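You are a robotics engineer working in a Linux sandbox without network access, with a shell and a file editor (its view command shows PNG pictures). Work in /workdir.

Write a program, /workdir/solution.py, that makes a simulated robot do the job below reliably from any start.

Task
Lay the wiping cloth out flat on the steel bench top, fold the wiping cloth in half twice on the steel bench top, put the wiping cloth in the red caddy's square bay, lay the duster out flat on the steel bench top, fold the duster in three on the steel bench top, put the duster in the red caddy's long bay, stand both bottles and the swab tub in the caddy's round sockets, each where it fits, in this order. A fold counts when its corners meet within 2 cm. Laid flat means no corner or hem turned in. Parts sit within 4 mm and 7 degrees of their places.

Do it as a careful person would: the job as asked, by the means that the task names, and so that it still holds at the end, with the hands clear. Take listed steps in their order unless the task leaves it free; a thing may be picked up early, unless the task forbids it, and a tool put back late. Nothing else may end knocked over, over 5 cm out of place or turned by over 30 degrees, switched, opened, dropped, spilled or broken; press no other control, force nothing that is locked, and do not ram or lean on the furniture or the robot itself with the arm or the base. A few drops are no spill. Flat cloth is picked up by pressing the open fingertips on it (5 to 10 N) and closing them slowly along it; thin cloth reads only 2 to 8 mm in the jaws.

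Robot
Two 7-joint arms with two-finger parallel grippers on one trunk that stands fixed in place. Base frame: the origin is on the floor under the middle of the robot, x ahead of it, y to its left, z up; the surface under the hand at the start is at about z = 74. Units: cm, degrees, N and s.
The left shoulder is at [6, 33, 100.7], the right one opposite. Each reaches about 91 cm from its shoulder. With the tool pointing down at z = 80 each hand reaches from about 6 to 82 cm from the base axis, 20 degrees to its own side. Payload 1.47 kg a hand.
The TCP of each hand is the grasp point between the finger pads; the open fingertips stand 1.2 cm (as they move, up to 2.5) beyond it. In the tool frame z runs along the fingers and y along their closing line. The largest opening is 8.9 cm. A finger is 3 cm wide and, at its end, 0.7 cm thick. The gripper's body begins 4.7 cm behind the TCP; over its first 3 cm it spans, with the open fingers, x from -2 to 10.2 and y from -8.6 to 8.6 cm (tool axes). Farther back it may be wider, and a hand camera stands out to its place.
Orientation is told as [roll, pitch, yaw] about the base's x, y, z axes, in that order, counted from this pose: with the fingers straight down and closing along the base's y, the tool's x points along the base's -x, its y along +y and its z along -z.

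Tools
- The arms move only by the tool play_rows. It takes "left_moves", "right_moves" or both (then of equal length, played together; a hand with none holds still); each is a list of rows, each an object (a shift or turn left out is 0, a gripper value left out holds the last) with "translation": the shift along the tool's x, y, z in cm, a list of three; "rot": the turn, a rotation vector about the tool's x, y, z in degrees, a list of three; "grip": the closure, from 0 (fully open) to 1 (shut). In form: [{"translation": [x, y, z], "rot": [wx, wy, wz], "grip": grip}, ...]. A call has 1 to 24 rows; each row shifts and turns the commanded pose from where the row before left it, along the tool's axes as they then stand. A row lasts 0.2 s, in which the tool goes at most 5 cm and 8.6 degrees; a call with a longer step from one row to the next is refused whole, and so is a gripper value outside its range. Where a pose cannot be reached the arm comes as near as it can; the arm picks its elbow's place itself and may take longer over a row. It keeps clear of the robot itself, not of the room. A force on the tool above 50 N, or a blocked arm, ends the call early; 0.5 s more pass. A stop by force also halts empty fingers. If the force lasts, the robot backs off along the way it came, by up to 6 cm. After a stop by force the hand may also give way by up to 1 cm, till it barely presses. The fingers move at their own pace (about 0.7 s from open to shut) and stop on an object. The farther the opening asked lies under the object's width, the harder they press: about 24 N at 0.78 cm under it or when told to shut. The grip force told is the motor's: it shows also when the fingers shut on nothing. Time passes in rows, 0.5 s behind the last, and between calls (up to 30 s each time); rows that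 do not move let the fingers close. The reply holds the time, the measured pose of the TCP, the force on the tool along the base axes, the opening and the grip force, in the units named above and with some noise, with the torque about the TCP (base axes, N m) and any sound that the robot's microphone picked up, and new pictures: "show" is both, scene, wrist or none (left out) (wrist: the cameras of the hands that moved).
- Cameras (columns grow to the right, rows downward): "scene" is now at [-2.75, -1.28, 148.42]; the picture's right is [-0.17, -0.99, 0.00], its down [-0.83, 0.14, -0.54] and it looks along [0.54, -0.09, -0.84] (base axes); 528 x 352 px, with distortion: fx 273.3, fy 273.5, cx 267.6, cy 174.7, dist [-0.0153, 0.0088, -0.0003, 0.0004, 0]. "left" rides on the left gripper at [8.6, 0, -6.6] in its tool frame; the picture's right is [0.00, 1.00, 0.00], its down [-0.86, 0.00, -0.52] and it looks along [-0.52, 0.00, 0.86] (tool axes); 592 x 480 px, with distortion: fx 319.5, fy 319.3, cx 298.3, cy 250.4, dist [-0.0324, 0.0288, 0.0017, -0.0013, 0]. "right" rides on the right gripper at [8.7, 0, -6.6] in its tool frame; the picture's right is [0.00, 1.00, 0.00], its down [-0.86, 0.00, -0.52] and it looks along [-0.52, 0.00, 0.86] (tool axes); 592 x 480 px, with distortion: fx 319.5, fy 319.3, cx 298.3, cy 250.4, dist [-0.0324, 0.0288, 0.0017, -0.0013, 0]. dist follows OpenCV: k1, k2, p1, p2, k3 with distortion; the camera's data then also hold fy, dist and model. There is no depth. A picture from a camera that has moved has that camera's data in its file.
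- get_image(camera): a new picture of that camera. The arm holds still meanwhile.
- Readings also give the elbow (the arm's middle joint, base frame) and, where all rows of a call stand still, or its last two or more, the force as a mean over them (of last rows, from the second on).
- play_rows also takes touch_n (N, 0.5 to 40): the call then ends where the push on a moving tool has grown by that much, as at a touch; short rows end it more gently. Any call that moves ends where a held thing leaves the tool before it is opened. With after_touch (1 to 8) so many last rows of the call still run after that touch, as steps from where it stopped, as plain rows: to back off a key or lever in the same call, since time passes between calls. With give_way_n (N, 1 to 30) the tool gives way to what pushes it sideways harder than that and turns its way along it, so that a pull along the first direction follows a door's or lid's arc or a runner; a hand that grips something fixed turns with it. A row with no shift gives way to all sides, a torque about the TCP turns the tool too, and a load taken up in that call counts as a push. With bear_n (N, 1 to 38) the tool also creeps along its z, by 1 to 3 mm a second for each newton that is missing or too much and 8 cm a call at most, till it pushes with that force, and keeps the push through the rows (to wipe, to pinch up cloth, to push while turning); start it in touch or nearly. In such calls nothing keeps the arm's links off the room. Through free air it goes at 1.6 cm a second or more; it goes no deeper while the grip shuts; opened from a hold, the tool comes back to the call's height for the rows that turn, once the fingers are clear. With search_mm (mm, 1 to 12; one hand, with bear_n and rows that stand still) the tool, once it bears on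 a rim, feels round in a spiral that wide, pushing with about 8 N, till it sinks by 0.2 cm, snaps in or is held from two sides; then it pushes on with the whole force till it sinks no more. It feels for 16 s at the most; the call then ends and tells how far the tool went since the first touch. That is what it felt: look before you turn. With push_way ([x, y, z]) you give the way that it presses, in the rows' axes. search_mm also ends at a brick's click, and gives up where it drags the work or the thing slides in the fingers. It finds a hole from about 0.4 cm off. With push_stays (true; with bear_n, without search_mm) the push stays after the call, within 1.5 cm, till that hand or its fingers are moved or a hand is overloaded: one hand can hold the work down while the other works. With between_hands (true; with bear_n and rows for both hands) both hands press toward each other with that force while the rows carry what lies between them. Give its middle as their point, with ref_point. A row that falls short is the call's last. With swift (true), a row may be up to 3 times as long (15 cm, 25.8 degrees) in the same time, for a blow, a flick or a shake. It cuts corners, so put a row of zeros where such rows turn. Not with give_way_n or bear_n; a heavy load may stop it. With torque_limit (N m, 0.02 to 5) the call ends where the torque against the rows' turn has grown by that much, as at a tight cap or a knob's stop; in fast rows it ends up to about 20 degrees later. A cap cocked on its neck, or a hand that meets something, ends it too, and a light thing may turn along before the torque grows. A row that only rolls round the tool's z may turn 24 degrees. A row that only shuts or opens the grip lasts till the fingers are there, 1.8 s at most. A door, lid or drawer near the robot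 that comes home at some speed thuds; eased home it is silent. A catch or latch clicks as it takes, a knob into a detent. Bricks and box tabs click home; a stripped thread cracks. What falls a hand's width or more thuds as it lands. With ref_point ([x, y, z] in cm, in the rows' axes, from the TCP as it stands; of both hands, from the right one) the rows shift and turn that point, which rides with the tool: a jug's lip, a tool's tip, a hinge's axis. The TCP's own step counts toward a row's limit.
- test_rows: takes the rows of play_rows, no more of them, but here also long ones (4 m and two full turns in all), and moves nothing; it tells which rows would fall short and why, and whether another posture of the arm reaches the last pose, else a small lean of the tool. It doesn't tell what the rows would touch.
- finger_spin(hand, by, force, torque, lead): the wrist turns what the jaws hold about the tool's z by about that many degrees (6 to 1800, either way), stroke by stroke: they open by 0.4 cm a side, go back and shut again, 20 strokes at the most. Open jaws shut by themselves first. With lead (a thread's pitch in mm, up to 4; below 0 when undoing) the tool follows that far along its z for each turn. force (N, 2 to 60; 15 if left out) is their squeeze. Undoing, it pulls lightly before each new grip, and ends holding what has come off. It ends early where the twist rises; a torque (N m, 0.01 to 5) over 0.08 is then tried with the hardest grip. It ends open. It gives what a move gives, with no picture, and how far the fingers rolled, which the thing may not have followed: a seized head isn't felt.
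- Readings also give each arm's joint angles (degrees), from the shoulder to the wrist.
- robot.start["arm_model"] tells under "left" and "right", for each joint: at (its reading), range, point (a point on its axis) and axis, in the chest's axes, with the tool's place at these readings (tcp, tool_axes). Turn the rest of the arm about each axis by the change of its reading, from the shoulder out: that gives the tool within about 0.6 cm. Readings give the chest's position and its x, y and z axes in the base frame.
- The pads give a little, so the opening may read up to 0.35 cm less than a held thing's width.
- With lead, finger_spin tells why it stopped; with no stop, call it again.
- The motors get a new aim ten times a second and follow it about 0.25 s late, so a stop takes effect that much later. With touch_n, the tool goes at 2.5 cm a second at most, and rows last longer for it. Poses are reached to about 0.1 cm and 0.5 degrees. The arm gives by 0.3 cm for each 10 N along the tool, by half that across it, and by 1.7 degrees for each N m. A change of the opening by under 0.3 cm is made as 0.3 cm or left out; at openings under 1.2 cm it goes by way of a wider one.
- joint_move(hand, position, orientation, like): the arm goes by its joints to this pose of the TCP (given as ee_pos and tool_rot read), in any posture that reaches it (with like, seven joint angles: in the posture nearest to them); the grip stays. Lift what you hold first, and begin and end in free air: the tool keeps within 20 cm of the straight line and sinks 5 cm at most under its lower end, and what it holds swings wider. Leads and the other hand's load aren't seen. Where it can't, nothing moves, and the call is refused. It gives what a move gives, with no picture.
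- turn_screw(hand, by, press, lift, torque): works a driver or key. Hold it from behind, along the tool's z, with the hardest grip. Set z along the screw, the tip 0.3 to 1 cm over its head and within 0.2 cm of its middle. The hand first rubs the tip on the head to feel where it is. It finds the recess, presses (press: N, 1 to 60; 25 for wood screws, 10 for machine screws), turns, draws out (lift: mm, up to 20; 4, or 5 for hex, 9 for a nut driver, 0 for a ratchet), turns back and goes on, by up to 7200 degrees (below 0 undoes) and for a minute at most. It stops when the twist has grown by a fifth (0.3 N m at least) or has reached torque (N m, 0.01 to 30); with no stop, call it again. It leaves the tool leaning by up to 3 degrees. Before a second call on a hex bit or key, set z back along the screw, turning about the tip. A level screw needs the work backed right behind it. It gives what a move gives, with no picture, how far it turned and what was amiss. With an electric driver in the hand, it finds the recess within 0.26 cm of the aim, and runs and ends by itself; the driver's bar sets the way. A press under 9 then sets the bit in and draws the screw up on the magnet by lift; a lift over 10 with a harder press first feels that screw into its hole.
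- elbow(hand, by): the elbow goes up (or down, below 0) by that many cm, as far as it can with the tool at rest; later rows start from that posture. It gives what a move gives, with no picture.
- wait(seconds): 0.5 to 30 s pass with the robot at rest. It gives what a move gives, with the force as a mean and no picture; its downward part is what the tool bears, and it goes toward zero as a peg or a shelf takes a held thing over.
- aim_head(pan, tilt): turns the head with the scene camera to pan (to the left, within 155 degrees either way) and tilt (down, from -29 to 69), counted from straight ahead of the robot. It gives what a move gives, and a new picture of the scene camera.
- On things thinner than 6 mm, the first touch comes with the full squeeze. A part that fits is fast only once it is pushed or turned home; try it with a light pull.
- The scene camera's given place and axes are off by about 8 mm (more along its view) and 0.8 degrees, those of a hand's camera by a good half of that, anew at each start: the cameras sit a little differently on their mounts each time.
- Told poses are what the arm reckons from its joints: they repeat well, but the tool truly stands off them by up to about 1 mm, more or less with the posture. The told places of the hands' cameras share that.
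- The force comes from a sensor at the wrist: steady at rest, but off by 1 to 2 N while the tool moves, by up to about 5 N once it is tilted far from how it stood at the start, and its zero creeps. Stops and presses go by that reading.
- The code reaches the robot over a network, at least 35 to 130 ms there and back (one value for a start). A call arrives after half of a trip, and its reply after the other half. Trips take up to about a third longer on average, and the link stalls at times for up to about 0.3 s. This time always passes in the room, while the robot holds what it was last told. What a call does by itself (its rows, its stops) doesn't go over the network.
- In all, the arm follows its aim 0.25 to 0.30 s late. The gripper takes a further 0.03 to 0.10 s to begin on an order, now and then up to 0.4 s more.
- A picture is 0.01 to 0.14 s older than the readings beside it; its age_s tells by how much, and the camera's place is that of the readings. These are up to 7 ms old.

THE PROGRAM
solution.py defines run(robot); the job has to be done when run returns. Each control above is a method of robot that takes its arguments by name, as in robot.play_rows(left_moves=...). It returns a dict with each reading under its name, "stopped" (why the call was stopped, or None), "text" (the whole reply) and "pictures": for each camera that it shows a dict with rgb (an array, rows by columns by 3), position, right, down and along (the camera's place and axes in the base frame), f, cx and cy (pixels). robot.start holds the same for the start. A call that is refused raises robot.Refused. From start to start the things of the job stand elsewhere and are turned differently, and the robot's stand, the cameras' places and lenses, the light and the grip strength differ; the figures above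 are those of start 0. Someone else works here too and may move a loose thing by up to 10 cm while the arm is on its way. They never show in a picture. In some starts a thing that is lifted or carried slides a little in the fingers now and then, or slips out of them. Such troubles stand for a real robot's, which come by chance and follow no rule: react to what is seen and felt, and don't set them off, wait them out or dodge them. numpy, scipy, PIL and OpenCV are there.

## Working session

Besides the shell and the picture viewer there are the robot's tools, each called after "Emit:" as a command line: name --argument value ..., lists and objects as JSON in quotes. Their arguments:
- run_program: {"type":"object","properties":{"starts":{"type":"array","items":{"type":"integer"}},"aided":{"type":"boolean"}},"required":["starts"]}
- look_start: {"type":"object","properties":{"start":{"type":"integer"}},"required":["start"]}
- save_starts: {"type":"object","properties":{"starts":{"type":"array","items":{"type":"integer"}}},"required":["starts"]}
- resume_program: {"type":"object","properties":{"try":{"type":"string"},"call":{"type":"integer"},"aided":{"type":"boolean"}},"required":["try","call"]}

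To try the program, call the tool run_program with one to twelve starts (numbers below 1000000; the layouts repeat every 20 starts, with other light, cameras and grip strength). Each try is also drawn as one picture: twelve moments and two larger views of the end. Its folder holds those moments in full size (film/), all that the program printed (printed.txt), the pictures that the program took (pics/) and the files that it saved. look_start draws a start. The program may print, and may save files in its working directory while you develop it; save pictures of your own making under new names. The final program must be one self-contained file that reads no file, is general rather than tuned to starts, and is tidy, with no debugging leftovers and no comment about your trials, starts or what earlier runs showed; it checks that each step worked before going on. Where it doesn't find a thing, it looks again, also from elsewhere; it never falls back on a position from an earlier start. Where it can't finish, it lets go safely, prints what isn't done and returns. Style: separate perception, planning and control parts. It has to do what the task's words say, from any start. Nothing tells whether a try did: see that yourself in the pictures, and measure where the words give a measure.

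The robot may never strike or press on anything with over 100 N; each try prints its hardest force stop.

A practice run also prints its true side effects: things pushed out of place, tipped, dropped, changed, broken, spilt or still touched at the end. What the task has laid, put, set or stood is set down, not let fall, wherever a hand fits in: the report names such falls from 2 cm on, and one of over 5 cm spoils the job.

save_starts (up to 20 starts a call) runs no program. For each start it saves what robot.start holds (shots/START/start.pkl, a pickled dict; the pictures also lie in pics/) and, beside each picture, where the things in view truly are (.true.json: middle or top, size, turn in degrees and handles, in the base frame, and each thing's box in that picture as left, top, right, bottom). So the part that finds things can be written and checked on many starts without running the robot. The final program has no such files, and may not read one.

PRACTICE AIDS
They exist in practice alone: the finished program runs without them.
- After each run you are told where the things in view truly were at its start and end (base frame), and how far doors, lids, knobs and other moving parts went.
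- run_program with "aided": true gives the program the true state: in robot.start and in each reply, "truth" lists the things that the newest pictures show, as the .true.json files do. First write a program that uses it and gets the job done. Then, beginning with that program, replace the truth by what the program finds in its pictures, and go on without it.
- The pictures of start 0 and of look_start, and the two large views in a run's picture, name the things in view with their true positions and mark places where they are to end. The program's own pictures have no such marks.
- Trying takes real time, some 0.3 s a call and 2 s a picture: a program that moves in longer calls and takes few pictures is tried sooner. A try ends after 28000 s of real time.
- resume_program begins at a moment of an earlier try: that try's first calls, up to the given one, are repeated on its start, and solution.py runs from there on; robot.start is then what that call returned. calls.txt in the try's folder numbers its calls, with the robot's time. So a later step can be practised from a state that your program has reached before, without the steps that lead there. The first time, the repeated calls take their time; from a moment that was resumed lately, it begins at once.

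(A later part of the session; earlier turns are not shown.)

```bash
cd /workdir && wc -l src/*.py && cat src/a_head.py src/f_plan.py src/g_clothplan.py
```

```text
    64 src/a_head.py
   122 src/b_view.py
   153 src/c_caddy.py
   189 src/d_cloth.py
   166 src/e_round.py
   146 src/f_plan.py
   327 src/g_clothplan.py
   122 src/g_roundplan.py
   279 src/h_arms.py
   105 src/i_place.py
   391 src/j_cloth.py
   142 src/k_round.py
    36 src/l_job.py
  2242 total
"""Flatten, fold and stow two cloths, then stand two bottles and a tub in the caddy.

Perception turns pictures into outlines and places, planning picks grips and paths,
control moves the arms, and the job strings them together. Units: cm, degrees, N, s.
"""
import contextlib
import functools
import itertools
import math
import re
from dataclasses import dataclass, field, replace

import cv2
import numpy as np
from scipy.ndimage import map_coordinates
from scipy.optimize import least_squares, minimize
from scipy.spatial.transform import Rotation

HANDS = ("left", "right")
TABLE = 74.0
RIM = TABLE + 3.0
CADDY_FLOOR = TABLE + 0.4
CADDY_FOOT = TABLE + 0.75


class Trouble(Exception):
    """A step did not work."""


class Setback(Trouble):
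    """A step went wrong in a way that doing it again makes good; the hands are empty."""


class OutOfTime(Exception):
    """The job has to be given up."""


def unit(v):
    return np.asarray(v, float) / max(np.linalg.norm(v), 1e-9)


def apart(a, b):
    return float(np.linalg.norm(np.asarray(a, float) - b))


def at(xy, z):
    return np.array([xy[0], xy[1], z], float)


def heading(v):
    return math.degrees(math.atan2(v[1], v[0]))


def toward(angle):
    return np.array([math.cos(math.radians(angle)), math.sin(math.radians(angle))])


def across(v):
    return np.array([-v[1], v[0]], float)


def wrap(angle, about=0.0, period=360.0):
    return (angle - about + period / 2) % period - period / 2 + about



# ================================================================ planning

SHOULDERS = {"left": np.array([6.0, 33.0, 100.7]), "right": np.array([6.0, -33.0, 100.7])}
UPPER_ARM, FOREARM, WRIST_BEHIND, WRIST_ASIDE = 29.8, 35.1, 24.7, 7.6
NEAREST = 22.5
FINGERTIP = 2.45
WIDEST = 8.9
TRAVEL_HEIGHT = TABLE + 16.0


@dataclass
class Pose:
    """A hand: the point between its shut fingertips, its turn about the vertical, the way its fingers
    swing out of the vertical (a level vector in degrees), and its opening (None keeps it)."""
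    tip: np.ndarray
    yaw: float
    lean: np.ndarray = field(default_factory=lambda: np.zeros(2))
    gap: float = None

    @property
    def axes(self):
        tilt = Rotation.from_rotvec([self.lean[1], -self.lean[0], 0], degrees=True)
        return (tilt * Rotation.from_euler("z", self.yaw, degrees=True)).as_matrix() @ np.diag([-1.0, 1.0, -1.0])

    @property
    def tcp(self):
        return self.tip - FINGERTIP * self.axes[:, 2]

    @property
    def xy(self):
        return self.tip[:2]

    def but(self, **changes):
        return replace(self, **changes)

    def moved(self, shift=(0.0, 0.0), up=0.0):
        return self.but(tip=self.tip + at(shift, up))

    def raised_to(self, z):
        return self.but(tip=at(self.tip, z))

    def blend(self, other, share):
        return Pose(self.tip + share * (other.tip - self.tip), self.yaw + share * (other.yaw - self.yaw),
                    self.lean + share * (other.lean - self.lean), other.gap)


def fingers_short(gap):
    """How far the fingertips draw back as the hand opens."""
    return FINGERTIP - float(np.interp(gap, [0, 2.2, 4.0, 6.2, 8.9], [2.44, 2.53, 2.44, 2.08, 1.25]))


def wrist_of(hand, pose):
    along = pose.axes[:, 2]
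    behind = pose.tcp - WRIST_BEHIND * along
    back = SHOULDERS[hand] - behind
    return behind + WRIST_ASIDE * unit(back - (back @ along) * along)


def too_near(hand, pose):
    return apart((pose.tcp - WRIST_BEHIND * pose.axes[:, 2])[:2], SHOULDERS[hand][:2]) < NEAREST


def in_reach(hand, pose):
    return apart(wrist_of(hand, pose), SHOULDERS[hand]) < UPPER_ARM + FOREARM - 1.5 and not too_near(hand, pose)


def within_reach(hand, pose):
    """The pose, leaning from or toward the shoulder as much as it takes to reach it."""
    way = unit(pose.xy - SHOULDERS[hand][:2]) * (-1 if too_near(hand, pose) else 1)
    for lean in range(0, 50, 2):
        leaning = pose.but(lean=pose.lean + lean * way)
        if in_reach(hand, leaning):
            break
    return leaning


def middle_yaw(hand, place):
    """The yaw in the middle of the wrist's range."""
    return 180 + heading(np.asarray(place)[:2] - SHOULDERS[hand][:2])


def wrist_strain(hand, pose):
    return abs(pose.yaw - middle_yaw(hand, pose.tip))


def upright_posture(hand, pose):
    """Rough joint angles for a pose, with the elbow above the line from the shoulder to the hand."""
    side = 1 if hand == "left" else -1
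    to_wrist = wrist_of(hand, pose) - SHOULDERS[hand]
    span = min(apart(to_wrist, 0), UPPER_ARM + FOREARM)
    rise = math.degrees(math.asin(to_wrist[2] / apart(to_wrist, 0)))
    at_shoulder = math.degrees(math.acos((UPPER_ARM ** 2 + span ** 2 - FOREARM ** 2) / (2 * UPPER_ARM * span)))
    at_elbow = math.degrees(math.acos((UPPER_ARM ** 2 + FOREARM ** 2 - span ** 2) / (2 * UPPER_ARM * FOREARM)))
    pitch, bend = 80 - rise - at_shoulder, 198 - at_elbow
    lean = pose.lean @ unit(to_wrist[:2])
    return [-side * heading(to_wrist), pitch, 0.0, bend, 0.0, 180 - pitch - bend - lean,
            side * (pose.yaw - middle_yaw(hand, pose.tip))]


def closing_yaw(hand, place, direction):
    """The easiest yaw at which the fingers close along a direction."""
    return wrap(heading(direction) - 90, middle_yaw(hand, place), 180)


def bulk(hand, pose):
    """Spheres (x, y, z, radius) that hold a hand, its camera and its forearm."""
    half = (WIDEST if pose.gap is None else pose.gap) / 2
    own = np.array([[0, half, 1, 1.6], [0, -half, 1, 1.6], [0, half, -2, 1.8], [0, -half, -2, 1.8],
                    [0, half + 1.6, -6, 2.4], [0, -half - 1.6, -6, 2.4], [8.6, 0, -7.8, 3.2], [6, 0, -11, 3.0],
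                    [0, 0, -12, 5.4], [0, 0, -16, 5.4], [0, 0, -20, 5.4], [0, 0, -25, 5.4]], float)
    own[:, :3] = pose.tcp + own[:, :3] @ pose.axes.T
    wrist = wrist_of(hand, pose)
    span = min(apart(wrist, SHOULDERS[hand]), UPPER_ARM + FOREARM)
    back = unit(SHOULDERS[hand] - wrist)
    along = (FOREARM ** 2 + span ** 2 - UPPER_ARM ** 2) / (2 * span)
    elbow = wrist + along * back + math.sqrt(max(FOREARM ** 2 - along ** 2, 0)) * unit([0, 0, 1] - back[2] * back)
    return np.vstack([own, [[*(wrist + share * (elbow - wrist)), 6.0] for share in (0, 0.2, 0.4, 0.6, 0.8)]])


def room_between(first, second):
    """The smallest gap between two sets of spheres."""
    return float((np.linalg.norm(first[:, None, :3] - second[:, :3], axis=2) - first[:, 3:] - second[:, 3]).min())


def hands_room(poses):
    return room_between(*(bulk(hand, poses[hand]) for hand in HANDS))


def view_pose(hand, place, yaw, height):
    """A pose from which the hand's camera, `height` above the bench, has a place in the middle of its free view."""
    pose = Pose(at(place, TABLE + height - 9.0), yaw, gap=WIDEST)
    return within_reach(hand, pose.moved(-toward(yaw) * (0.33 * height - 8.6)))


def aside(hand, pose):
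    """A place on the hand's own side where it can turn freely."""
    return Pose(np.array([38.0, 38.0 if hand == "left" else -20.0, max(pose.tip[2], TRAVEL_HEIGHT + 5)]), pose.yaw)


def side_by_side(middle, line, span, yaws):
    """Both hands on a line that runs from the right one to the left one; close hands lean apart."""
    lean = float(np.interp(span, [10, 20], [14, 0]))
    return {hand: Pose(middle + at(way * line * span / 2, 0), yaws[hand], -way * lean * line)
            for hand, way in zip(HANDS, (1, -1))}


@dataclass(frozen=True)
class Nip:
    """A way to pinch cloth: how far inside of its outline, how wide, how hard, how far the hand goes inward
    as it shuts, and by how much it leans so that the outer finger is the lower one."""
    inset: float
    gap: float
    force: float
    shift: float = 0.0
    tilt: float = 0.0


@dataclass(frozen=True)
class Cloth:
    """A square cloth, its size when folded, and the nip that then takes it by an edge."""
    name: str
    colour: str
    side: float
    folded: tuple
    lip: Nip
    bay: Bay


WIPING_CLOTH = Cloth("wiping cloth", "blue", 29.7, (14.85, 14.85), Nip(1.0, 4.0, 8.0, 2.0, 6.0), SQUARE_BAY)
DUSTER = Cloth("duster", "yellow", 26.9, (26.9, 9.0), Nip(0.6, 3.4, 7.0, tilt=6.0), LONG_BAY)
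HEM_NIP = Nip(0.6, 3.4, 7.0, tilt=3.0)
HEM_TURN = ((2.9, None), (2.5, None), (2.2, -1), (2.0, 6), (1.8, 13), (1.5, 18), (1.1, 16), (0.7, 10), (0.3, 4), (0, 0))
TIP_NIPS = (Nip(1.4, 4.0, 8.0, 0.7), Nip(1.8, 5.0, 10.0, 0.7), Nip(2.2, 5.6, 13.0, 0.7))
RIDGE_NIPS = (Nip(2.5, 4.5, 8.0), Nip(3.2, 4.5, 10.0), Nip(2.8, 5.2, 12.0))
TENT_NIPS = (Nip(2.2, 4.5, 12.0), Nip(2.0, 4.6, 16.0), Nip(2.4, 4.8, 20.0))
TENT_HEIGHT, TENT_SLOPE = 7.5, 21.0
LAY_HEADING = 20.0
FOLD_TOLERANCE = 2.2


def work_centre(bench, caddy):
    """A free place on the bench top where the hands reach all corners of a cloth."""
    y = max(caddy.corners()[:, 1].max() + 25, 3.0)
    near_corner = np.array([0.0, y]) + 19.6 * toward(LAY_HEADING + 135) - SHOULDERS["left"][:2]
    clear_of_shoulder = math.sqrt(max((NEAREST + 0.5) ** 2 - near_corner[1] ** 2, 0)) - near_corner[0]
    return np.array([max(bench.near + 22, 44.0, clear_of_shoulder), y])


def unevenness(patch, cloth):
    """By how many cm a cloth is off lying flat; large where it isn't open."""
    quad = fit_quad(patch)
    if quad is None or patch.area < 0.74 * cloth.side ** 2:
        return 10.0
    lacking = cloth.side - hem_lengths(patch, quad).min()
    return max(quad.dents.max(), 0.7 * (cloth.side - quad.sides.min()), quad.waviness, 0.4 * quad.skew,
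               min(2 * (lacking - 1.15), 0.7 * lacking))


def fold_error(quad, length, width):
    """By how many cm a folded cloth is off a rectangle of the size that it should have."""
    if quad is None:
        return 10.0
    sides = np.roll(quad.sides, int(quad.sides[0] + quad.sides[2] < quad.sides[1] + quad.sides[3]))
    over = sides - [length, width, length, width]
    return max(1.2 * over.max(), -0.8 * over.min(), 0.8 * quad.dents.max(), 1.2 * quad.waviness, 0.7 * quad.skew)


def pinch_poses(hand, spot, direction, gap):
    """The poses in reach that pinch at a spot along a direction with both fingertips level."""
    yaw = closing_yaw(hand, spot, direction)
    poses = [Pose(at(spot, TABLE), yaw + half, lean * toward(yaw), gap)
             for half in (0, -180, 180) for lean in (0, 6, -6, 12, -12, 20, -20)]
    return [pose for pose in poses if wrist_strain(hand, pose) < 163 and in_reach(hand, pose.moved(up=9))]


def easiest_grips(choices, later=lambda hand, pose: pose):
    """One pose a hand from its choices, or None. `later` tells how the hand will stand at the end."""
    def effort(hand, pose):
        strain = wrist_strain(hand, later(hand, pose))
        most = max(strain, wrist_strain(hand, pose))
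        return most + 8 * apart(pose.lean, 0) + 150 * (most > 155) + 1e4 * (strain > 164)

    options = [dict(zip(choices, poses)) for poses in itertools.product(*choices.values())]
    for effort_sum, k in sorted((sum(effort(*item) for item in poses.items()), k) for k, poses in enumerate(options)):
        if effort_sum < 1e4 and (len(choices) == 1 or hands_room(options[k]) > 1.6):
            return options[k]
    return None


def by_side(first, second, place=lambda thing: thing):
    """Two things, each for the hand on its side."""
    return dict(zip(HANDS, sorted((first, second), key=lambda thing: -place(thing)[1])))


@dataclass
class Spread:
    """Two grips with the ways from them into the cloth, the hands' turns in the air and the way they then draw.

    With `flip` the cloth comes to lie on its other face, so that what was tucked under shows on top."""
    nip: Nip
    inward: dict
    grips: dict
    turns: dict
    way: np.ndarray
    flip: bool

    def outward(self, poses):
        """The ways in which the pinched tips point when the hands stand like this."""
        return {hand: toward(heading(-self.inward[hand]) + pose.yaw - self.grips[hand].yaw) for hand, pose in poses.items()}


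def rim_between(patch, a, b):
    steps = abs(a.index - b.index)
    return min(steps, len(patch.outline) - steps) * OUTLINE_STEP


def spread_choices(patch, quad, cloth):
    """Pairs of tips with how much they promise to open the cloth."""
    if quad is not None and patch.area > 0.72 * cloth.side ** 2:
        tips = quad_tips(patch, quad)
        return [(a.quality * b.quality * math.exp(-abs(cloth.side - side) / 3), a, b)
                for a, b, side in zip(tips, tips[1:] + tips[:1], quad.sides)]
    choices = []
    for a, b in itertools.combinations(find_tips(patch), 2):
        span = apart(a.place, b.place) / cloth.side
        hem = abs(rim_between(patch, a, b) / cloth.side - 1) < 0.25
        fit = 0.5 if span > 1.04 else (1.0 if hem else 0.7) * min(1.0, 0.35 + span)
        choices.append(((0.1 + a.quality) * (0.1 + b.quality) * fit, a, b))
    return choices


def ranked_pairs(patch, quad, cloth, released):
    """Pairs of tips, best first. Taking the cloth again where it was just released gains little."""
    def worth(promise, a, b):
        again = sum(any(apart(tip.place, place) < 6 for place in released) for tip in (a, b))
        squarely = abs(unit(a.place - b.place) @ toward(LAY_HEADING + 90))
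        return promise * (0.75 + 0.25 * squarely) * (1.0, 0.9, 0.15)[again]

    return sorted(((worth(*choice), *choice[1:]) for choice in spread_choices(patch, quad, cloth)),
                  key=lambda choice: -choice[0])


def plan_spread(patch, a, b, centre, nip, flip):
    """How to spread a cloth by these two tips, or None where the hands can't take both."""
    tips = by_side(a, b, lambda tip: tip.place)
    spots = {hand: tip.place + nip.inset * tip.inward for hand, tip in tips.items()}
    line = unit(spots["left"] - spots["right"])
    if apart(*spots.values()) < 11.5 or line[1] < 0.2:
        return None
    ahead = toward(LAY_HEADING) * np.sign((patch.middle - a.place) @ across(line) + 1e-6)
    swing = LAY_HEADING + 90 - heading(line)
    out = {"left": toward(LAY_HEADING + 90), "right": toward(LAY_HEADING - 90)}
    turns = {hand: swing + wrap(heading(out[hand] * (-0.4 if flip else 1) + ahead) - heading(-tip.inward) - swing)
             for hand, tip in tips.items()}
    grips = easiest_grips({hand: pinch_poses(hand, spots[hand], tip.inward, nip.gap) for hand, tip in tips.items()},
                          lambda hand, pose: Pose(at(centre + 12 * out[hand], TABLE), pose.yaw + turns[hand]))
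    inward = {hand: tip.inward for hand, tip in tips.items()}
    return Spread(nip, inward, grips, turns, -ahead if flip else ahead, flip) if grips else None


@dataclass
class Stroke:
    """Where a smoothing stroke for a corner begins, which way it goes and how far the hand opens for it."""
    corner: np.ndarray
    start: np.ndarray
    way: np.ndarray
    gap: float
    need: float


def corner_strokes(patch, quad, cloth):
    """A stroke for each corner: out along the diagonal, or across a hem that is turned in there."""
    short = np.maximum(cloth.side - quad.sides, 0)
    along = [unit(quad.corners[(k + 1) % 4] - quad.corners[k]) for k in range(4)]

    def turned_in(k):
        band = [quad.corners[k] + s * along[k] + depth * across(along[k])
                for s in np.arange(2, quad.sides[k] - 2) for depth in np.arange(0.9, 5.0, 0.2)]
        return (short[k - 1] + short[(k + 1) % 4]) * (0.03 + patch.roughness(band))

    hem = max(range(4), key=turned_in)
    widths = {hem: (short[hem - 1], along[hem]), (hem + 1) % 4: (short[(hem + 1) % 4], -along[hem])}
    strokes = []
    for k, (corner, dent) in enumerate(zip(quad.corners, quad.dents)):
        width, inward = widths.get(k, (0.0, None))
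        if width > 1.7:
            way = unit(-across(along[hem]) - 0.25 * inward)
            strokes.append(Stroke(corner, corner + 2.0 * inward - max(width + 2.7, 6.0) * way, way, 8.6, width ** 2))
        else:
            way, inset = unit(corner - quad.middle), float(np.clip(2 * dent + 2.2, 6.0, 9.0))
            need = dent ** 2 + 0.25 * min(max(short[k], short[k - 1]), 1.7) ** 2
            strokes.append(Stroke(corner, corner - inset * way, way, min(inset + 1.0, 8.6), need))
    return strokes


def plan_smoothing(patch, quad, cloth, stroked):
    """Strokes and poses for the two neighbouring corners that need it most, or None.

    Corners that have been stroked before count for less."""
    def need(stroke):
        return stroke.need / (1 + sum(apart(stroke.corner, place) < 6 for place in stroked)) ** 2

    strokes = corner_strokes(patch, quad, cloth)
    for pair in sorted(zip(strokes, strokes[1:] + strokes[:1]), key=lambda pair: -sum(map(need, pair))):
        pair = by_side(*pair, lambda stroke: stroke.start)
        poses = easiest_grips({hand: pinch_poses(hand, stroke.start, stroke.way, 1.0) for hand, stroke in pair.items()})
        if poses:
            return pair, poses
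    return None


def drawing_path(end, way, hang, drag, floor=TABLE):
    """Points along which cloth that hangs `hang` below the fingertips is laid down and drawn `drag` further."""
    start = end - way * (hang + drag)
    return [at(start, floor + hang + 1.5), at(start + way * (drag + 1.5), floor + hang - 2.5),
            at(end - way * 2.0, floor + 1.6), at(end, floor + 0.8)]


def edge_poses(hand, spot, out, nip):
    """The poses that straddle an edge of a cloth at a spot, with the outer finger the lower one."""
    return [pose.but(lean=pose.lean - nip.tilt * out) for pose in pinch_poses(hand, spot - nip.inset * out, out, nip.gap)]


def hem_turning(pressed, out, nip):
    """Poses in which the inner fingertip stays put while the outer one closes in and rises, turning a hem up."""
    def inner_tip(pose, gap):
        inward = pose.axes[:, 1] * -np.sign(pose.axes[:2, 1] @ out)
        return pose.tip - fingers_short(gap) * pose.axes[:, 2] + inward * gap / 2

    poses = [pressed.but(gap=gap, lean=pressed.lean + (0 if tilt is None else nip.tilt + tilt) * out) for gap, tilt in HEM_TURN]
    return [pose.but(tip=pose.tip + inner_tip(pressed, nip.gap) - inner_tip(pose, max(pose.gap, 0.3))) for pose in poses]


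def plan_hem_grips(quad, k):
    """Grips near both ends of a quad's side, and the way out over that side. None where they are out of reach."""
    first, second = quad.corners[k], quad.corners[(k + 1) % 4]
    line = unit(second - first)
    spots, out = by_side(first + 2.4 * line, second - 2.4 * line), -across(line)
    swing = wrap(LAY_HEADING - heading(out), 0, 180)
    grips = easiest_grips({hand: edge_poses(hand, spot, out, HEM_NIP) for hand, spot in spots.items()},
                          lambda hand, pose: pose.but(yaw=pose.yaw + swing))
    return (grips, out) if grips and abs(swing) < 50 else None


def fold_line(quad, share, way):
    """The line across a quad at a share of its sides that run nearest to `way`.

    Returns its two ends, the way that those sides truly run, and their length."""
    options = []
    for k in range(4):
        a, b, c, d = np.roll(quad.corners, k, 0)
        options.append((a + share * (d - a), b + share * (c - b), unit(d - a + c - b), (apart(a, d) + apart(b, c)) / 2))
    return max(options, key=lambda option: option[2] @ way)


def line_grips(first, second, nip):
    """Two grips on a fold line that close across it, or None."""
    line = unit(second - first)
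    spots = by_side(first + nip.inset * line, second - nip.inset * line)
    return easiest_grips({hand: pinch_poses(hand, spot, across(line), nip.gap) for hand, spot in spots.items()})


def astride_ridge(grips, right, slope, depth):
    """The left hand astride of a ridge that slopes down from where the right hand holds it."""
    line, angle = unit(grips["left"].xy - grips["right"].xy), math.radians(slope)
    reach = apart(grips["left"].xy, grips["right"].xy) - 0.4
    along, down = reach * math.cos(angle) - depth * math.sin(angle), reach * math.sin(angle) + depth * math.cos(angle)
    return Pose(right.moved(along * line, up=1.2 - down).tip, grips["left"].yaw, grips["left"].lean - slope * line)


def carried(held, middle, swing=0.0):
    """Hands moved as one, so that the point between their tips is at `middle`, and turned about it."""
    centre = np.mean([pose.tip for pose in held.values()], axis=0)
    turn = Rotation.from_euler("z", swing, degrees=True).as_matrix()
    return {hand: Pose(middle + turn @ (pose.tip - centre), pose.yaw + swing, turn[:2, :2] @ pose.lean)
            for hand, pose in held.items()}


def plan_stow(quad, cloth, caddy):
    """Grips on the near edge of a folded cloth, the way out over that edge, and the length that hangs from them.

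    A wide edge is taken by both hands if they can, a narrow one by the right hand."""
    nip, target, way = cloth.lip, caddy.place(cloth.bay.middle), toward(caddy.turn + 180)
    first, second, out, length = fold_line(quad, 1.0, toward(LAY_HEADING + 180))
    line, edge = unit(second - first), (first + second) / 2
    holds = [by_side(first + 2.5 * line, second - 2.5 * line)] * (cloth.folded[1] > 13) + [{"right": edge}]
    hang, swing = length - nip.inset - nip.gap / 2, wrap(heading(way) - heading(out))

    def there(hand, pose, along=0.0, up=0.0):
        side = (pose.xy - edge) @ across(out)
        return Pose(at(target + along * way + side * across(way), TABLE + up), pose.yaw + swing,
                    apart(pose.lean, 0) * toward(heading(pose.lean) + swing))

    def reaching(hand, poses, slack):
        highest = [there(hand, pose, -length / 2, hang + 4) for pose in poses]
        lacking = [apart(within_reach(hand, pose).lean, pose.lean) for pose in highest]
        return [pose for pose, lean in zip(poses, lacking) if lean <= min(lacking) + slack]

    for spots, slack in itertools.product(holds, (3, 7, 13, 50)):
        grips = easiest_grips({hand: reaching(hand, edge_poses(hand, spot, out, nip), slack) for hand, spot in spots.items()}, there)
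        if grips:
            return grips, out, hang
    raise Setback(f"the folded {cloth.name} is out of reach")


def path_into_bay(caddy, cloth, hang):
    """Points along which a hanging cloth is let down behind the far wall of its bay and then drawn in over it."""
    middle, way = caddy.place(cloth.bay.middle), toward(caddy.turn + 180)
    behind, dip = (2.8, 1.6) if cloth.bay is LONG_BAY else (1.4, 0.3)
    start = at(middle - way * (cloth.bay.half[0] + behind), RIM + hang - dip)
    run = at(middle + way * (hang - cloth.folded[0] / 2 + 0.3), CADDY_FLOOR + 1.0) - start
    return [start + [0, 0, dip + 3.0]] + [start + run * [along, along, down] for along, down in
                                          ((0, 0), (0.24, 0.07), (0.5, 0.3), (0.76, 0.68), (0.92, 0.96), (1, 1))]


def peeling_stroke(patch):
    """For a cloth that lies folded corner to corner: a place on the upper corner and a shift that bares the lower one."""
    size, corners = cv2.minEnclosingTriangle(patch.outline.astype(np.float32)[:, None])
    apex, a, b = max((np.roll(corners[:, 0], k, 0) for k in range(3)), key=lambda three: apart(three[1], three[2]))
    if patch.area < 0.8 * size:
        return None
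    inward = unit((a + b) / 2 - apex)
    tip = patch.outline[np.argmin(patch.outline @ inward)]
    return tip + 3.0 * inward, 9.0 * inward


def spot_between_walls(patch, caddy):
    """A place on a cloth that lies in or on the caddy, with none of its walls under it."""
    places = patch.inner_places(2.0)[::7]
    room = np.max([caddy.gap(places)] + [-caddy.beyond(bay, places).max(1) for bay in (SQUARE_BAY, LONG_BAY)], axis=0)
    return places[np.argmax(np.minimum(room, 4.5) + 0.1 * patch.grid.read(patch.inside, places))]
```

```bash
cd /workdir && cat src/j_cloth.py
```

```text
class ClothWork:
    """Flattens, folds and stows one cloth."""

    def __init__(self, arms, place, cloth):
        self.arms, self.place, self.cloth = arms, place, cloth
        self.whereabouts = self.doubted = None
        self.released, self.misses, self.peeled = [], 0, False

    def put_away(self):
        """Lay the cloth flat, fold it and put it in its bay; begin anew where a fold doesn't hold."""
        for _ in range(5):
            with contextlib.suppress(Setback):
                return self.stow(self.fold(*self.lay_flat()))
        raise Trouble(f"the {self.cloth.name} doesn't stay folded")

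    def fold(self, patch, quad):
        raise NotImplementedError

    def take_edge(self, grips, out):
        raise NotImplementedError

    def see(self, height=50.0):
        """The whole cloth, seen from above."""
        arms, place = self.arms, self.place
        for attempt in range(6):
            if self.whereabouts is None:
                patch = find_patch(arms.look("scene"), self.cloth.colour, place.bench, 1.0)
                self.whereabouts = (place.centre, place.caddy.middle)[attempt % 2] if patch is None else patch.middle
            hand, other = HANDS if self.whereabouts[1] > place.centre[1] - 20 else HANDS[::-1]
            yaw = (270, 180, 180, 120)[2 * (hand == "right") + attempt // 2 % 2]
            arms.travel({hand: view_pose(hand, self.whereabouts, yaw, height), other: place.rest(other)})
            patch = find_patch(arms.look(hand), self.cloth.colour, place.bench, 0.2 if hand == "left" else 0.9)
            self.whereabouts = None if patch is None else patch.box()[0]
            if patch is not None and patch.whole:
                return patch
            height = min(height + 5, 55)
        raise Trouble(f"the {self.cloth.name} is not in view")

    def see_from_right(self, patch):
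        """The cloth as the right hand sees it from the other side, where a raised corner can't pass for a flat one."""
        arms = self.arms
        arms.travel({"left": self.place.rest("left"), "right": view_pose("right", patch.middle, 90, 50.0)})
        other = find_patch(arms.look("right"), self.cloth.colour, self.place.bench)
        return other if other is not None and other.whole else patch

    def approach(self, grips, patch):
        """Bring the hands over their grips. Tells whether the cloth still lies as it was seen."""
        waiting = {hand: self.place.rest(hand) for hand in HANDS if hand not in grips}
        self.arms.travel({**waiting, **{hand: pose.raised_to(TABLE + 9) for hand, pose in grips.items()}})
        hand = next(iter(grips))
        seen_twice = self.doubted is not None and apart(self.doubted, patch.middle) < 0.8
        unmoved = seen_twice or lies_as_seen(patch, self.arms.look(hand), self.cloth.colour, grips[hand].xy)
        self.doubted = None if unmoved else patch.middle
        return unmoved

    def carry(self, waypoints, **options):
        """Move with the cloth. Where that fails or a hand loses it, lay it down and give the step up."""
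        hands = list(waypoints[0])
        stopped = "the cloth slipped" if not self.arms.hold_cloth(hands) else self.arms.follow(waypoints, **options)
        if stopped or not self.arms.hold_cloth(hands):
            self.put_down(hands)
            raise Setback(f"the {self.cloth.name} had to be put down: {stopped or 'it slipped'}")

    def put_down(self, hands):
        """Lay whatever these hands still hold on the free bench top."""
        arms, centre = self.arms, self.place.centre
        holding = [hand for hand in hands if arms.hold_cloth([hand])]
        self.whereabouts, self.released = None, []
        if len(holding) == 1 and arms.pose(holding[0]).tip[2] > TABLE + 6:
            hand = holding[0]
            other = HANDS[hand == "left"]
            arms.follow([{other: self.place.rest(other).but(yaw=arms.pose(other).yaw)}])
            way, yaw = toward(180), arms.pose(hand).yaw
            path = drawing_path(centre + 11 * way, way, self.cloth.side, 2.0)
            arms.follow([{hand: Pose(point, yaw)} for point in [at(arms.pose(hand).xy, path[0][2])] + path], step=3)
        elif holding:
            arms.follow([carried(arms.poses(holding), at(centre, arms.pose(holding[0]).tip[2])),
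                         carried(arms.poses(holding), at(centre + [8, 0], TABLE + 1.0))] if len(holding) == 2 else
                        [{holding[0]: arms.pose(holding[0]).moved(up=-0.1)}], step=3)
        if holding:
            arms.let_go(holding, 5.0)

    def move_aside(self):
        """Slide the cloth off the free part of the bench top."""
        bench, centre = self.place.bench, self.place.centre
        for _ in range(5):
            patch = self.see(42.0)
            if np.hypot(*(patch.outline - centre).T).min() > 26:
                return
            self.slide_to(patch, np.array([bench.near + 36, bench.left - 14]))
        raise Trouble(f"the {self.cloth.name} can't be moved out of the way")

    def slide_to(self, patch, spot):
        """Push the cloth to a spot by the part of it that goes first."""
        shift = spot - patch.middle
        shift *= min(1.0, 28 / apart(shift, 0))
        inner = patch.inner_places(2.5)
        lead = inner[np.argmax((inner - patch.middle) @ unit(shift) - 0.5 * np.abs((inner - patch.middle) @ across(unit(shift))))]
        if self.push(patch, lead, shift, 4.0):
            self.whereabouts = patch.middle + shift

    def push(self, patch, spot, shift, force):
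        """Press on a spot of the cloth and push it along. Tells whether that was done."""
        for hand in HANDS:
            grips = easiest_grips({hand: [pose for pose in pinch_poses(hand, spot, shift, 1.5)
                                          if in_reach(hand, pose.moved(shift, up=3))]})
            if grips:
                if not self.approach(grips, patch):
                    return False
                self.arms.slide(hand, grips[hand], shift, force)
                return True
        raise Trouble(f"the {self.cloth.name} is out of reach")

    def lay_flat(self):
        """Spread and smooth the cloth until it lies flat. Returns its patch and quad."""
        cloth, stroked, stale, widest, last = self.cloth, [], 0, 0.0, 10.0
        for attempt in range(36):
            patch, rounds = self.see(), len(stroked) // 2
            tolerance = 0.62 + 0.08 * rounds + 0.02 * attempt
            if unevenness(patch, cloth) < tolerance:
                other = self.see_from_right(patch)
                if unevenness(other, cloth) >= tolerance:
                    patch = other
                elif apart(patch.middle, self.place.centre) < 12:
                    return patch, fit_quad(patch)
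            off, quad = unevenness(patch, cloth), fit_quad(patch)
            stale = 0 if patch.area > 1.08 * widest else stale + 1
            widest = max(widest, patch.area)
            gaining = rounds < 2 or (rounds < 6 and off < max(last - 0.25, 1.3))
            smoothing = tolerance <= off < 6 and gaining and plan_smoothing(patch, quad, cloth, stroked)
            doubled = 0.38 < patch.area / cloth.side ** 2 < 0.56 and not self.peeled and peeling_stroke(patch)
            last, self.peeled = off, bool(doubled)
            if self.place.caddy.gap(patch.outline).min() < 0.5:
                self.fetch(patch)
            elif smoothing:
                stroked += self.smooth(patch, *smoothing)
                continue
            elif doubled:
                self.push(patch, *doubled, 2.5)
            elif stale > 3 and patch.area < 0.6 * cloth.side ** 2:
                self.shake_loose(patch, attempt)
                stale, widest = 0, 0.0
            else:
                with contextlib.suppress(Setback):
                    self.open_further(patch, quad, flip=bool(stroked))
            stroked = []
        raise Trouble(f"the {cloth.name} doesn't lie flat")

    def smooth(self, patch, strokes, poses):
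        """Stroke two corners outward. Returns the corners that were stroked."""
        if not self.approach(poses, patch):
            return []
        self.arms.smooth(poses, {hand: stroke.way for hand, stroke in strokes.items()},
                         {hand: stroke.gap for hand, stroke in strokes.items()}, 7.0, pull=0.6)
        return [stroke.corner for stroke in strokes.values()]

    def open_further(self, patch, quad, flip):
        centre, pairs = self.place.centre, ranked_pairs(patch, quad, self.cloth, self.released)
        astray = apart(patch.middle, centre) > 10
        for worth, a, b in pairs:
            if worth < (0.7 if astray else 0.0) * pairs[0][0] or astray and patch.area < 0.28 * self.cloth.side ** 2:
                break
            plan = plan_spread(patch, a, b, centre, TIP_NIPS[self.misses % len(TIP_NIPS)], flip)
            if plan:
                return self.spread(plan) if self.approach(plan.grips, patch) else None
        return self.slide_to(patch, centre) if astray else self.shake_loose(patch, 0)

    def spread(self, plan):
        """Pinch two tips, let the cloth hang between them and draw it out over the bench."""
        arms, centre, side = self.arms, self.place.centre, self.cloth.side
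        if not arms.pinch(plan.grips, plan.nip.force, slack=0.8,
                          shifts={hand: inward * plan.nip.shift for hand, inward in plan.inward.items()}):
            arms.unpinch_tips(plan.outward(arms.poses()))
            self.misses += 1
            return
        self.misses, self.whereabouts = 0, centre
        held, line = arms.poses(), toward(LAY_HEADING + 90)
        swing = wrap(heading(line) - heading(held["left"].xy - held["right"].xy))
        span = np.clip(apart(held["left"].xy, held["right"].xy) - 0.8, 10.5, side - 3)
        yaws = {hand: pose.yaw + swing for hand, pose in held.items()}
        self.carry([{hand: pose.moved(up=14) for hand, pose in held.items()},
                    carried(held, at(centre, TABLE + 19), swing / 2),
                    side_by_side(at(centre, TABLE + 20), line, span, yaws)], step=2.6)
        span = arms.tauten(side - 4.2)
        for share in (1.0, 0.6, 0.3, 0.0):
            yaws = {hand: pose.yaw + swing + share * (plan.turns[hand] - swing) for hand, pose in held.items()}
            if hands_room(side_by_side(at(centre, TABLE), line, span, yaws)) > 1.5:
                break
        self.draw_out(lambda middle: side_by_side(middle, line, span, yaws), plan.way, side - 1.5)
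        if plan.flip:
            arms.sweep_free(HANDS, 4.5 * plan.way)
        else:
            arms.unpinch_tips(plan.outward(arms.poses()))

    def draw_out(self, hands_at, way, hang):
        """Lay the hanging cloth down. Its foot meets the bench slowly and at a low angle, so that it trails."""
        centre = self.place.centre
        path = [hands_at(point) for point in drawing_path(centre + way * (hang / 2 - 1.5), way, hang, 8.0)]
        self.carry([hands_at(at(centre, TABLE + hang + 1.5)), *path[:1] * 5], step=2.4)
        self.carry(path[1:2], step=0.8)
        self.carry(path[2:], step=2.0)
        self.released, self.whereabouts = [pose.xy for pose in self.arms.poses().values()], centre

    def spread_by_hem(self, grips, out):
        """Take the open cloth by a hem, so that it hangs straight, and lay it down again."""
        arms, hang = self.arms, self.cloth.side - 2.0
        if not arms.lift_hem(grips, out, HEM_NIP):
            return arms.let_go(HANDS, 3.0)
        held, swing = arms.poses(), wrap(LAY_HEADING - heading(out), 0, 180)
        middle, way = np.mean([pose.xy for pose in held.values()], axis=0), toward(heading(out) + swing)
        self.carry([carried(held, at(middle - 0.3 * hang * out, TABLE + 0.6 * hang))], step=2.0)
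        self.draw_out(lambda point: carried(held, point, swing), way, hang)
        arms.sweep_free(HANDS, 3.5 * way)

    def shake_loose(self, patch, choice):
        """Lift the top layer alone near a tip, so that folds fall out, and lay the cloth down again."""
        tips = find_tips(patch)
        for tip in tips[choice % max(len(tips), 1):] + tips:
            grips = easiest_grips({"left": pinch_poses("left", tip.place + 4.0 * tip.inward, tip.inward, 4.0)})
            if grips:
                if self.approach(grips, patch):
                    if self.arms.pinch(grips, 7.0, TABLE + 0.5):
                        self.arms.rise(["left"], 28.0)
                    self.put_down(["left"])
                return
        self.slide_to(patch, self.place.centre + [1, 0])

    def fetch(self, patch):
        """Take the cloth out of or off the caddy and lay it on the free bench top."""
        arms, caddy = self.arms, self.place.caddy
        grips = easiest_grips({"right": pinch_poses("right", spot_between_walls(patch, caddy), toward(caddy.turn), 4.5)})
        if grips is None:
            raise Trouble(f"the {self.cloth.name} is out of reach")
        arms.travel({"left": self.place.rest("left"), "right": grips["right"].raised_to(RIM + 4)})
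        if arms.pinch(grips, 9.0, arms.feel_down("right", TABLE + 0.3)) and arms.opening("right") < 2.5:
            arms.rise(["right"], self.cloth.side + 3)
            self.put_down(["right"])
        else:
            arms.let_go(["right"], 5.0)

    def take_by_line(self, patch, quad, share, way, nips, take):
        """Take hold of a ridge along a fold line with both hands.

        Returns the line's middle, the way across it, the cloth's length that way and the width of the pinch."""
        for nip in nips:
            first, second, way, length = fold_line(quad, share, way)
            grips = line_grips(first, second, nip)
            if grips is None:
                raise Setback(f"the fold line of the {self.cloth.name} is out of reach")
            if self.approach(grips, patch) and take(grips, nip):
                return (first + second) / 2, way, length, nip.gap
            patch = self.see()
            quad = fit_quad(patch)
            if quad is None:
                break
        raise Setback(f"the {self.cloth.name} can't be taken along its fold line")

    def pinch_ridge(self, grips, nip):
        """Pinch a single layer with both hands, or else smooth it out again. Tells whether they hold it."""
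        arms, thickest = self.arms, 0.8 if nip is RIDGE_NIPS[0] else 2.0
        if arms.pinch(grips, nip.force, TABLE + 0.25) and max(map(arms.opening, HANDS)) < thickest:
            return True
        arms.unpinch(HANDS, nip.gap + 1.0, nip.force)
        return False

    def see_folded(self, length, width):
        """The cloth and its quad, if it lies folded to this size."""
        patch = self.see(44.0)
        quad = fit_quad(patch)
        if fold_error(quad, length, width) > FOLD_TOLERANCE:
            raise Setback(f"the corners of the {self.cloth.name} don't meet")
        return patch, quad

    def stow(self, patch):
        """Put the folded cloth in its bay."""
        place, bay = self.place, self.cloth.bay
        for _ in range(5):
            if place.caddy_has_moved():
                place.look_at_caddy()
            if place.caddy.gap(patch.outline).min() > 0.5:
                with contextlib.suppress(Setback):
                    self.lay_in_bay(patch)
            elif place.caddy.beyond(bay, patch.outline).max() < 2.5:
                self.nudge_into_bay(patch)
            else:
                break
            patch = self.see_folded(*self.cloth.folded)[0]
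            if self.is_in_bay(patch):
                return
        raise Setback(f"the {self.cloth.name} doesn't lie in the {bay.name}")

    def is_in_bay(self, patch):
        return self.place.caddy.beyond(self.cloth.bay, patch.outline).max() < 0.4

    def lay_in_bay(self, patch):
        """Take the folded cloth by its near edge, let it hang and lay it into its bay."""
        arms, place = self.arms, self.place
        grips, out, hang = plan_stow(fit_quad(patch), self.cloth, place.caddy)
        if not self.approach(grips, patch):
            return
        if not self.take_edge(grips, out):
            return arms.let_go(list(grips), 3.0)
        held, way = arms.poses(grips), toward(place.caddy.turn + 180)
        middle, swing = np.mean([pose.xy for pose in held.values()], axis=0), wrap(heading(way) - heading(out))
        path = path_into_bay(place.caddy, self.cloth, hang)
        self.carry([carried(held, at(middle - 0.3 * hang * out, TABLE + 0.6 * hang)),
                    carried(held, at(middle - 0.7 * hang * out, path[0][2]))], step=1.5)
        self.carry([carried(held, path[0], swing)], step=2.0, turn=4)
        self.whereabouts = place.caddy.place(self.cloth.bay.middle)
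        if place.caddy_has_moved():
            path, self.whereabouts = drawing_path(place.centre + way * hang / 2, way, hang, 4.0, TABLE + 0.3), place.centre
        self.carry([carried(held, point, swing) for point in path[:1] * 4 + path[1:]], step=1.2)
        arms.let_go(list(grips), 3.0)

    def nudge_into_bay(self, patch):
        """Push a cloth that rests on a wall of its bay toward the bay's middle."""
        caddy, middle = self.place.caddy, patch.box()[0]
        shift = caddy.place(self.cloth.bay.middle) - middle
        grips = easiest_grips({"right": pinch_poses("right", middle + unit(shift), toward(caddy.turn), 1.5)})
        if grips and self.approach(grips, patch):
            self.arms.slide("right", grips["right"], shift, top=CADDY_FLOOR + 1.0)


class WipingClothWork(ClothWork):

    def fold(self, patch, quad):
        side, first, second = self.cloth.side, toward(LAY_HEADING - 90), toward(LAY_HEADING + 167)
        self.halve(first, 0.0, *self.take_by_line(patch, quad, 0.5, first, RIDGE_NIPS, self.pinch_ridge))
        patch, quad = self.see_folded(side, side / 2)
        self.halve(second, 0.3, *self.take_by_line(patch, quad, 0.5, second, TENT_NIPS, self.squeeze_ridge))
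        return self.see_folded(*self.cloth.folded)[0]

    def take_edge(self, grips, out):
        nip = self.cloth.lip
        return self.arms.pinch(grips, nip.force, TABLE + 0.7, dict.fromkeys(grips, -nip.shift * out))

    def squeeze_ridge(self, grips, nip):
        """Take both layers of the halved cloth. Tells whether the hands hold them.

        The right hand pinches them where the fold joins them and lifts them into a tent, whose ridge the left hand takes."""
        arms = self.arms
        arms.pinch({"right": grips["right"]}, nip.force, TABLE + 0.5)
        if not 0.27 < arms.opening("right") < 0.8:
            arms.unpinch(["right"], nip.gap + 1.0, nip.force)
            return False
        right = arms.pose("right").raised_to(TABLE + TENT_HEIGHT)
        left = astride_ridge(grips, right, TENT_SLOPE, 2.0)
        arms.move({"left": left.moved(2.5 * unit(left.xy - right.xy), up=6.5).but(gap=5.5)})
        self.carry([{"right": right}], step=0.8)
        for depth in (2.0, 3.0):
            arms.move({"left": astride_ridge(grips, right, TENT_SLOPE, depth).but(gap=5.5)}, step=2.0)
            if arms.squeeze("left") > 0.32:
                break
        self.carry([{"left": astride_ridge(grips, right, 0.0, depth), "right": right}], step=1.0)
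        return True

    def halve(self, way, thicker, middle, now, length, gap):
        """Lift the cloth by its middle line, so that the halves hang together, and lay them down toward `way`."""
        swing = wrap(heading(way) - heading(now))
        swing, way = (swing, way) if abs(swing) > 8 else (0.0, now)
        held, hang = self.arms.poses(), (length - gap) / 2
        level = {hand: pose.raised_to(TABLE) for hand, pose in held.items()}
        start = self.place.centre - way * (hang / 2 + 6.5 - gap / 4)
        path = [(held, 0, hang + 2.8)] * 6 + [(held, 0.5, hang + 1.4), (held, 6.0, hang - 1.2),
                                              (level, hang + 4.5, 1.5 + thicker), (level, hang + 6.5, 0.8 + thicker)]
        self.carry([carried(held, at(middle, TABLE + hang + 2.8))], step=1.6)
        self.carry([carried(held, at(start, TABLE + hang + 2.8), swing)], step=1.5, turn=3)
        self.carry([carried(hands, at(start + way * along, TABLE + z), swing) for hands, along, z in path], step=1.0)
        self.arms.let_go(HANDS, 3.5)
        self.whereabouts = self.place.centre


class DusterWork(ClothWork):

    def fold(self, patch, quad):
        """Lift the cloth along a third and carry that ridge over to the far hem."""
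        middle, way, length, gap = self.take_by_line(patch, quad, 1 / 3, toward(LAY_HEADING - 90), RIDGE_NIPS,
                                                     self.pinch_ridge)
        held, flap = self.arms.poses(), length / 3 - gap / 2
        hinge = middle + way * flap
        path = [(flap * math.cos(angle) + 0.4 * (angle < 1), (flap + 0.6) * math.sin(angle) + 0.9)
                for angle in np.radians([150, 120, 100, 90, 90, 90, 75, 60, 45, 30, 15, 0])]
        self.carry([carried(held, at(hinge + way * along, TABLE + z)) for along, z in path], step=1.1)
        self.arms.let_go(HANDS, 3.5)
        self.whereabouts = middle + way * length / 2
        return self.see_folded(*self.cloth.folded)[0]

    def take_edge(self, grips, out):
        return self.arms.lift_hem(grips, out, self.cloth.lip, TABLE + 0.5)
```

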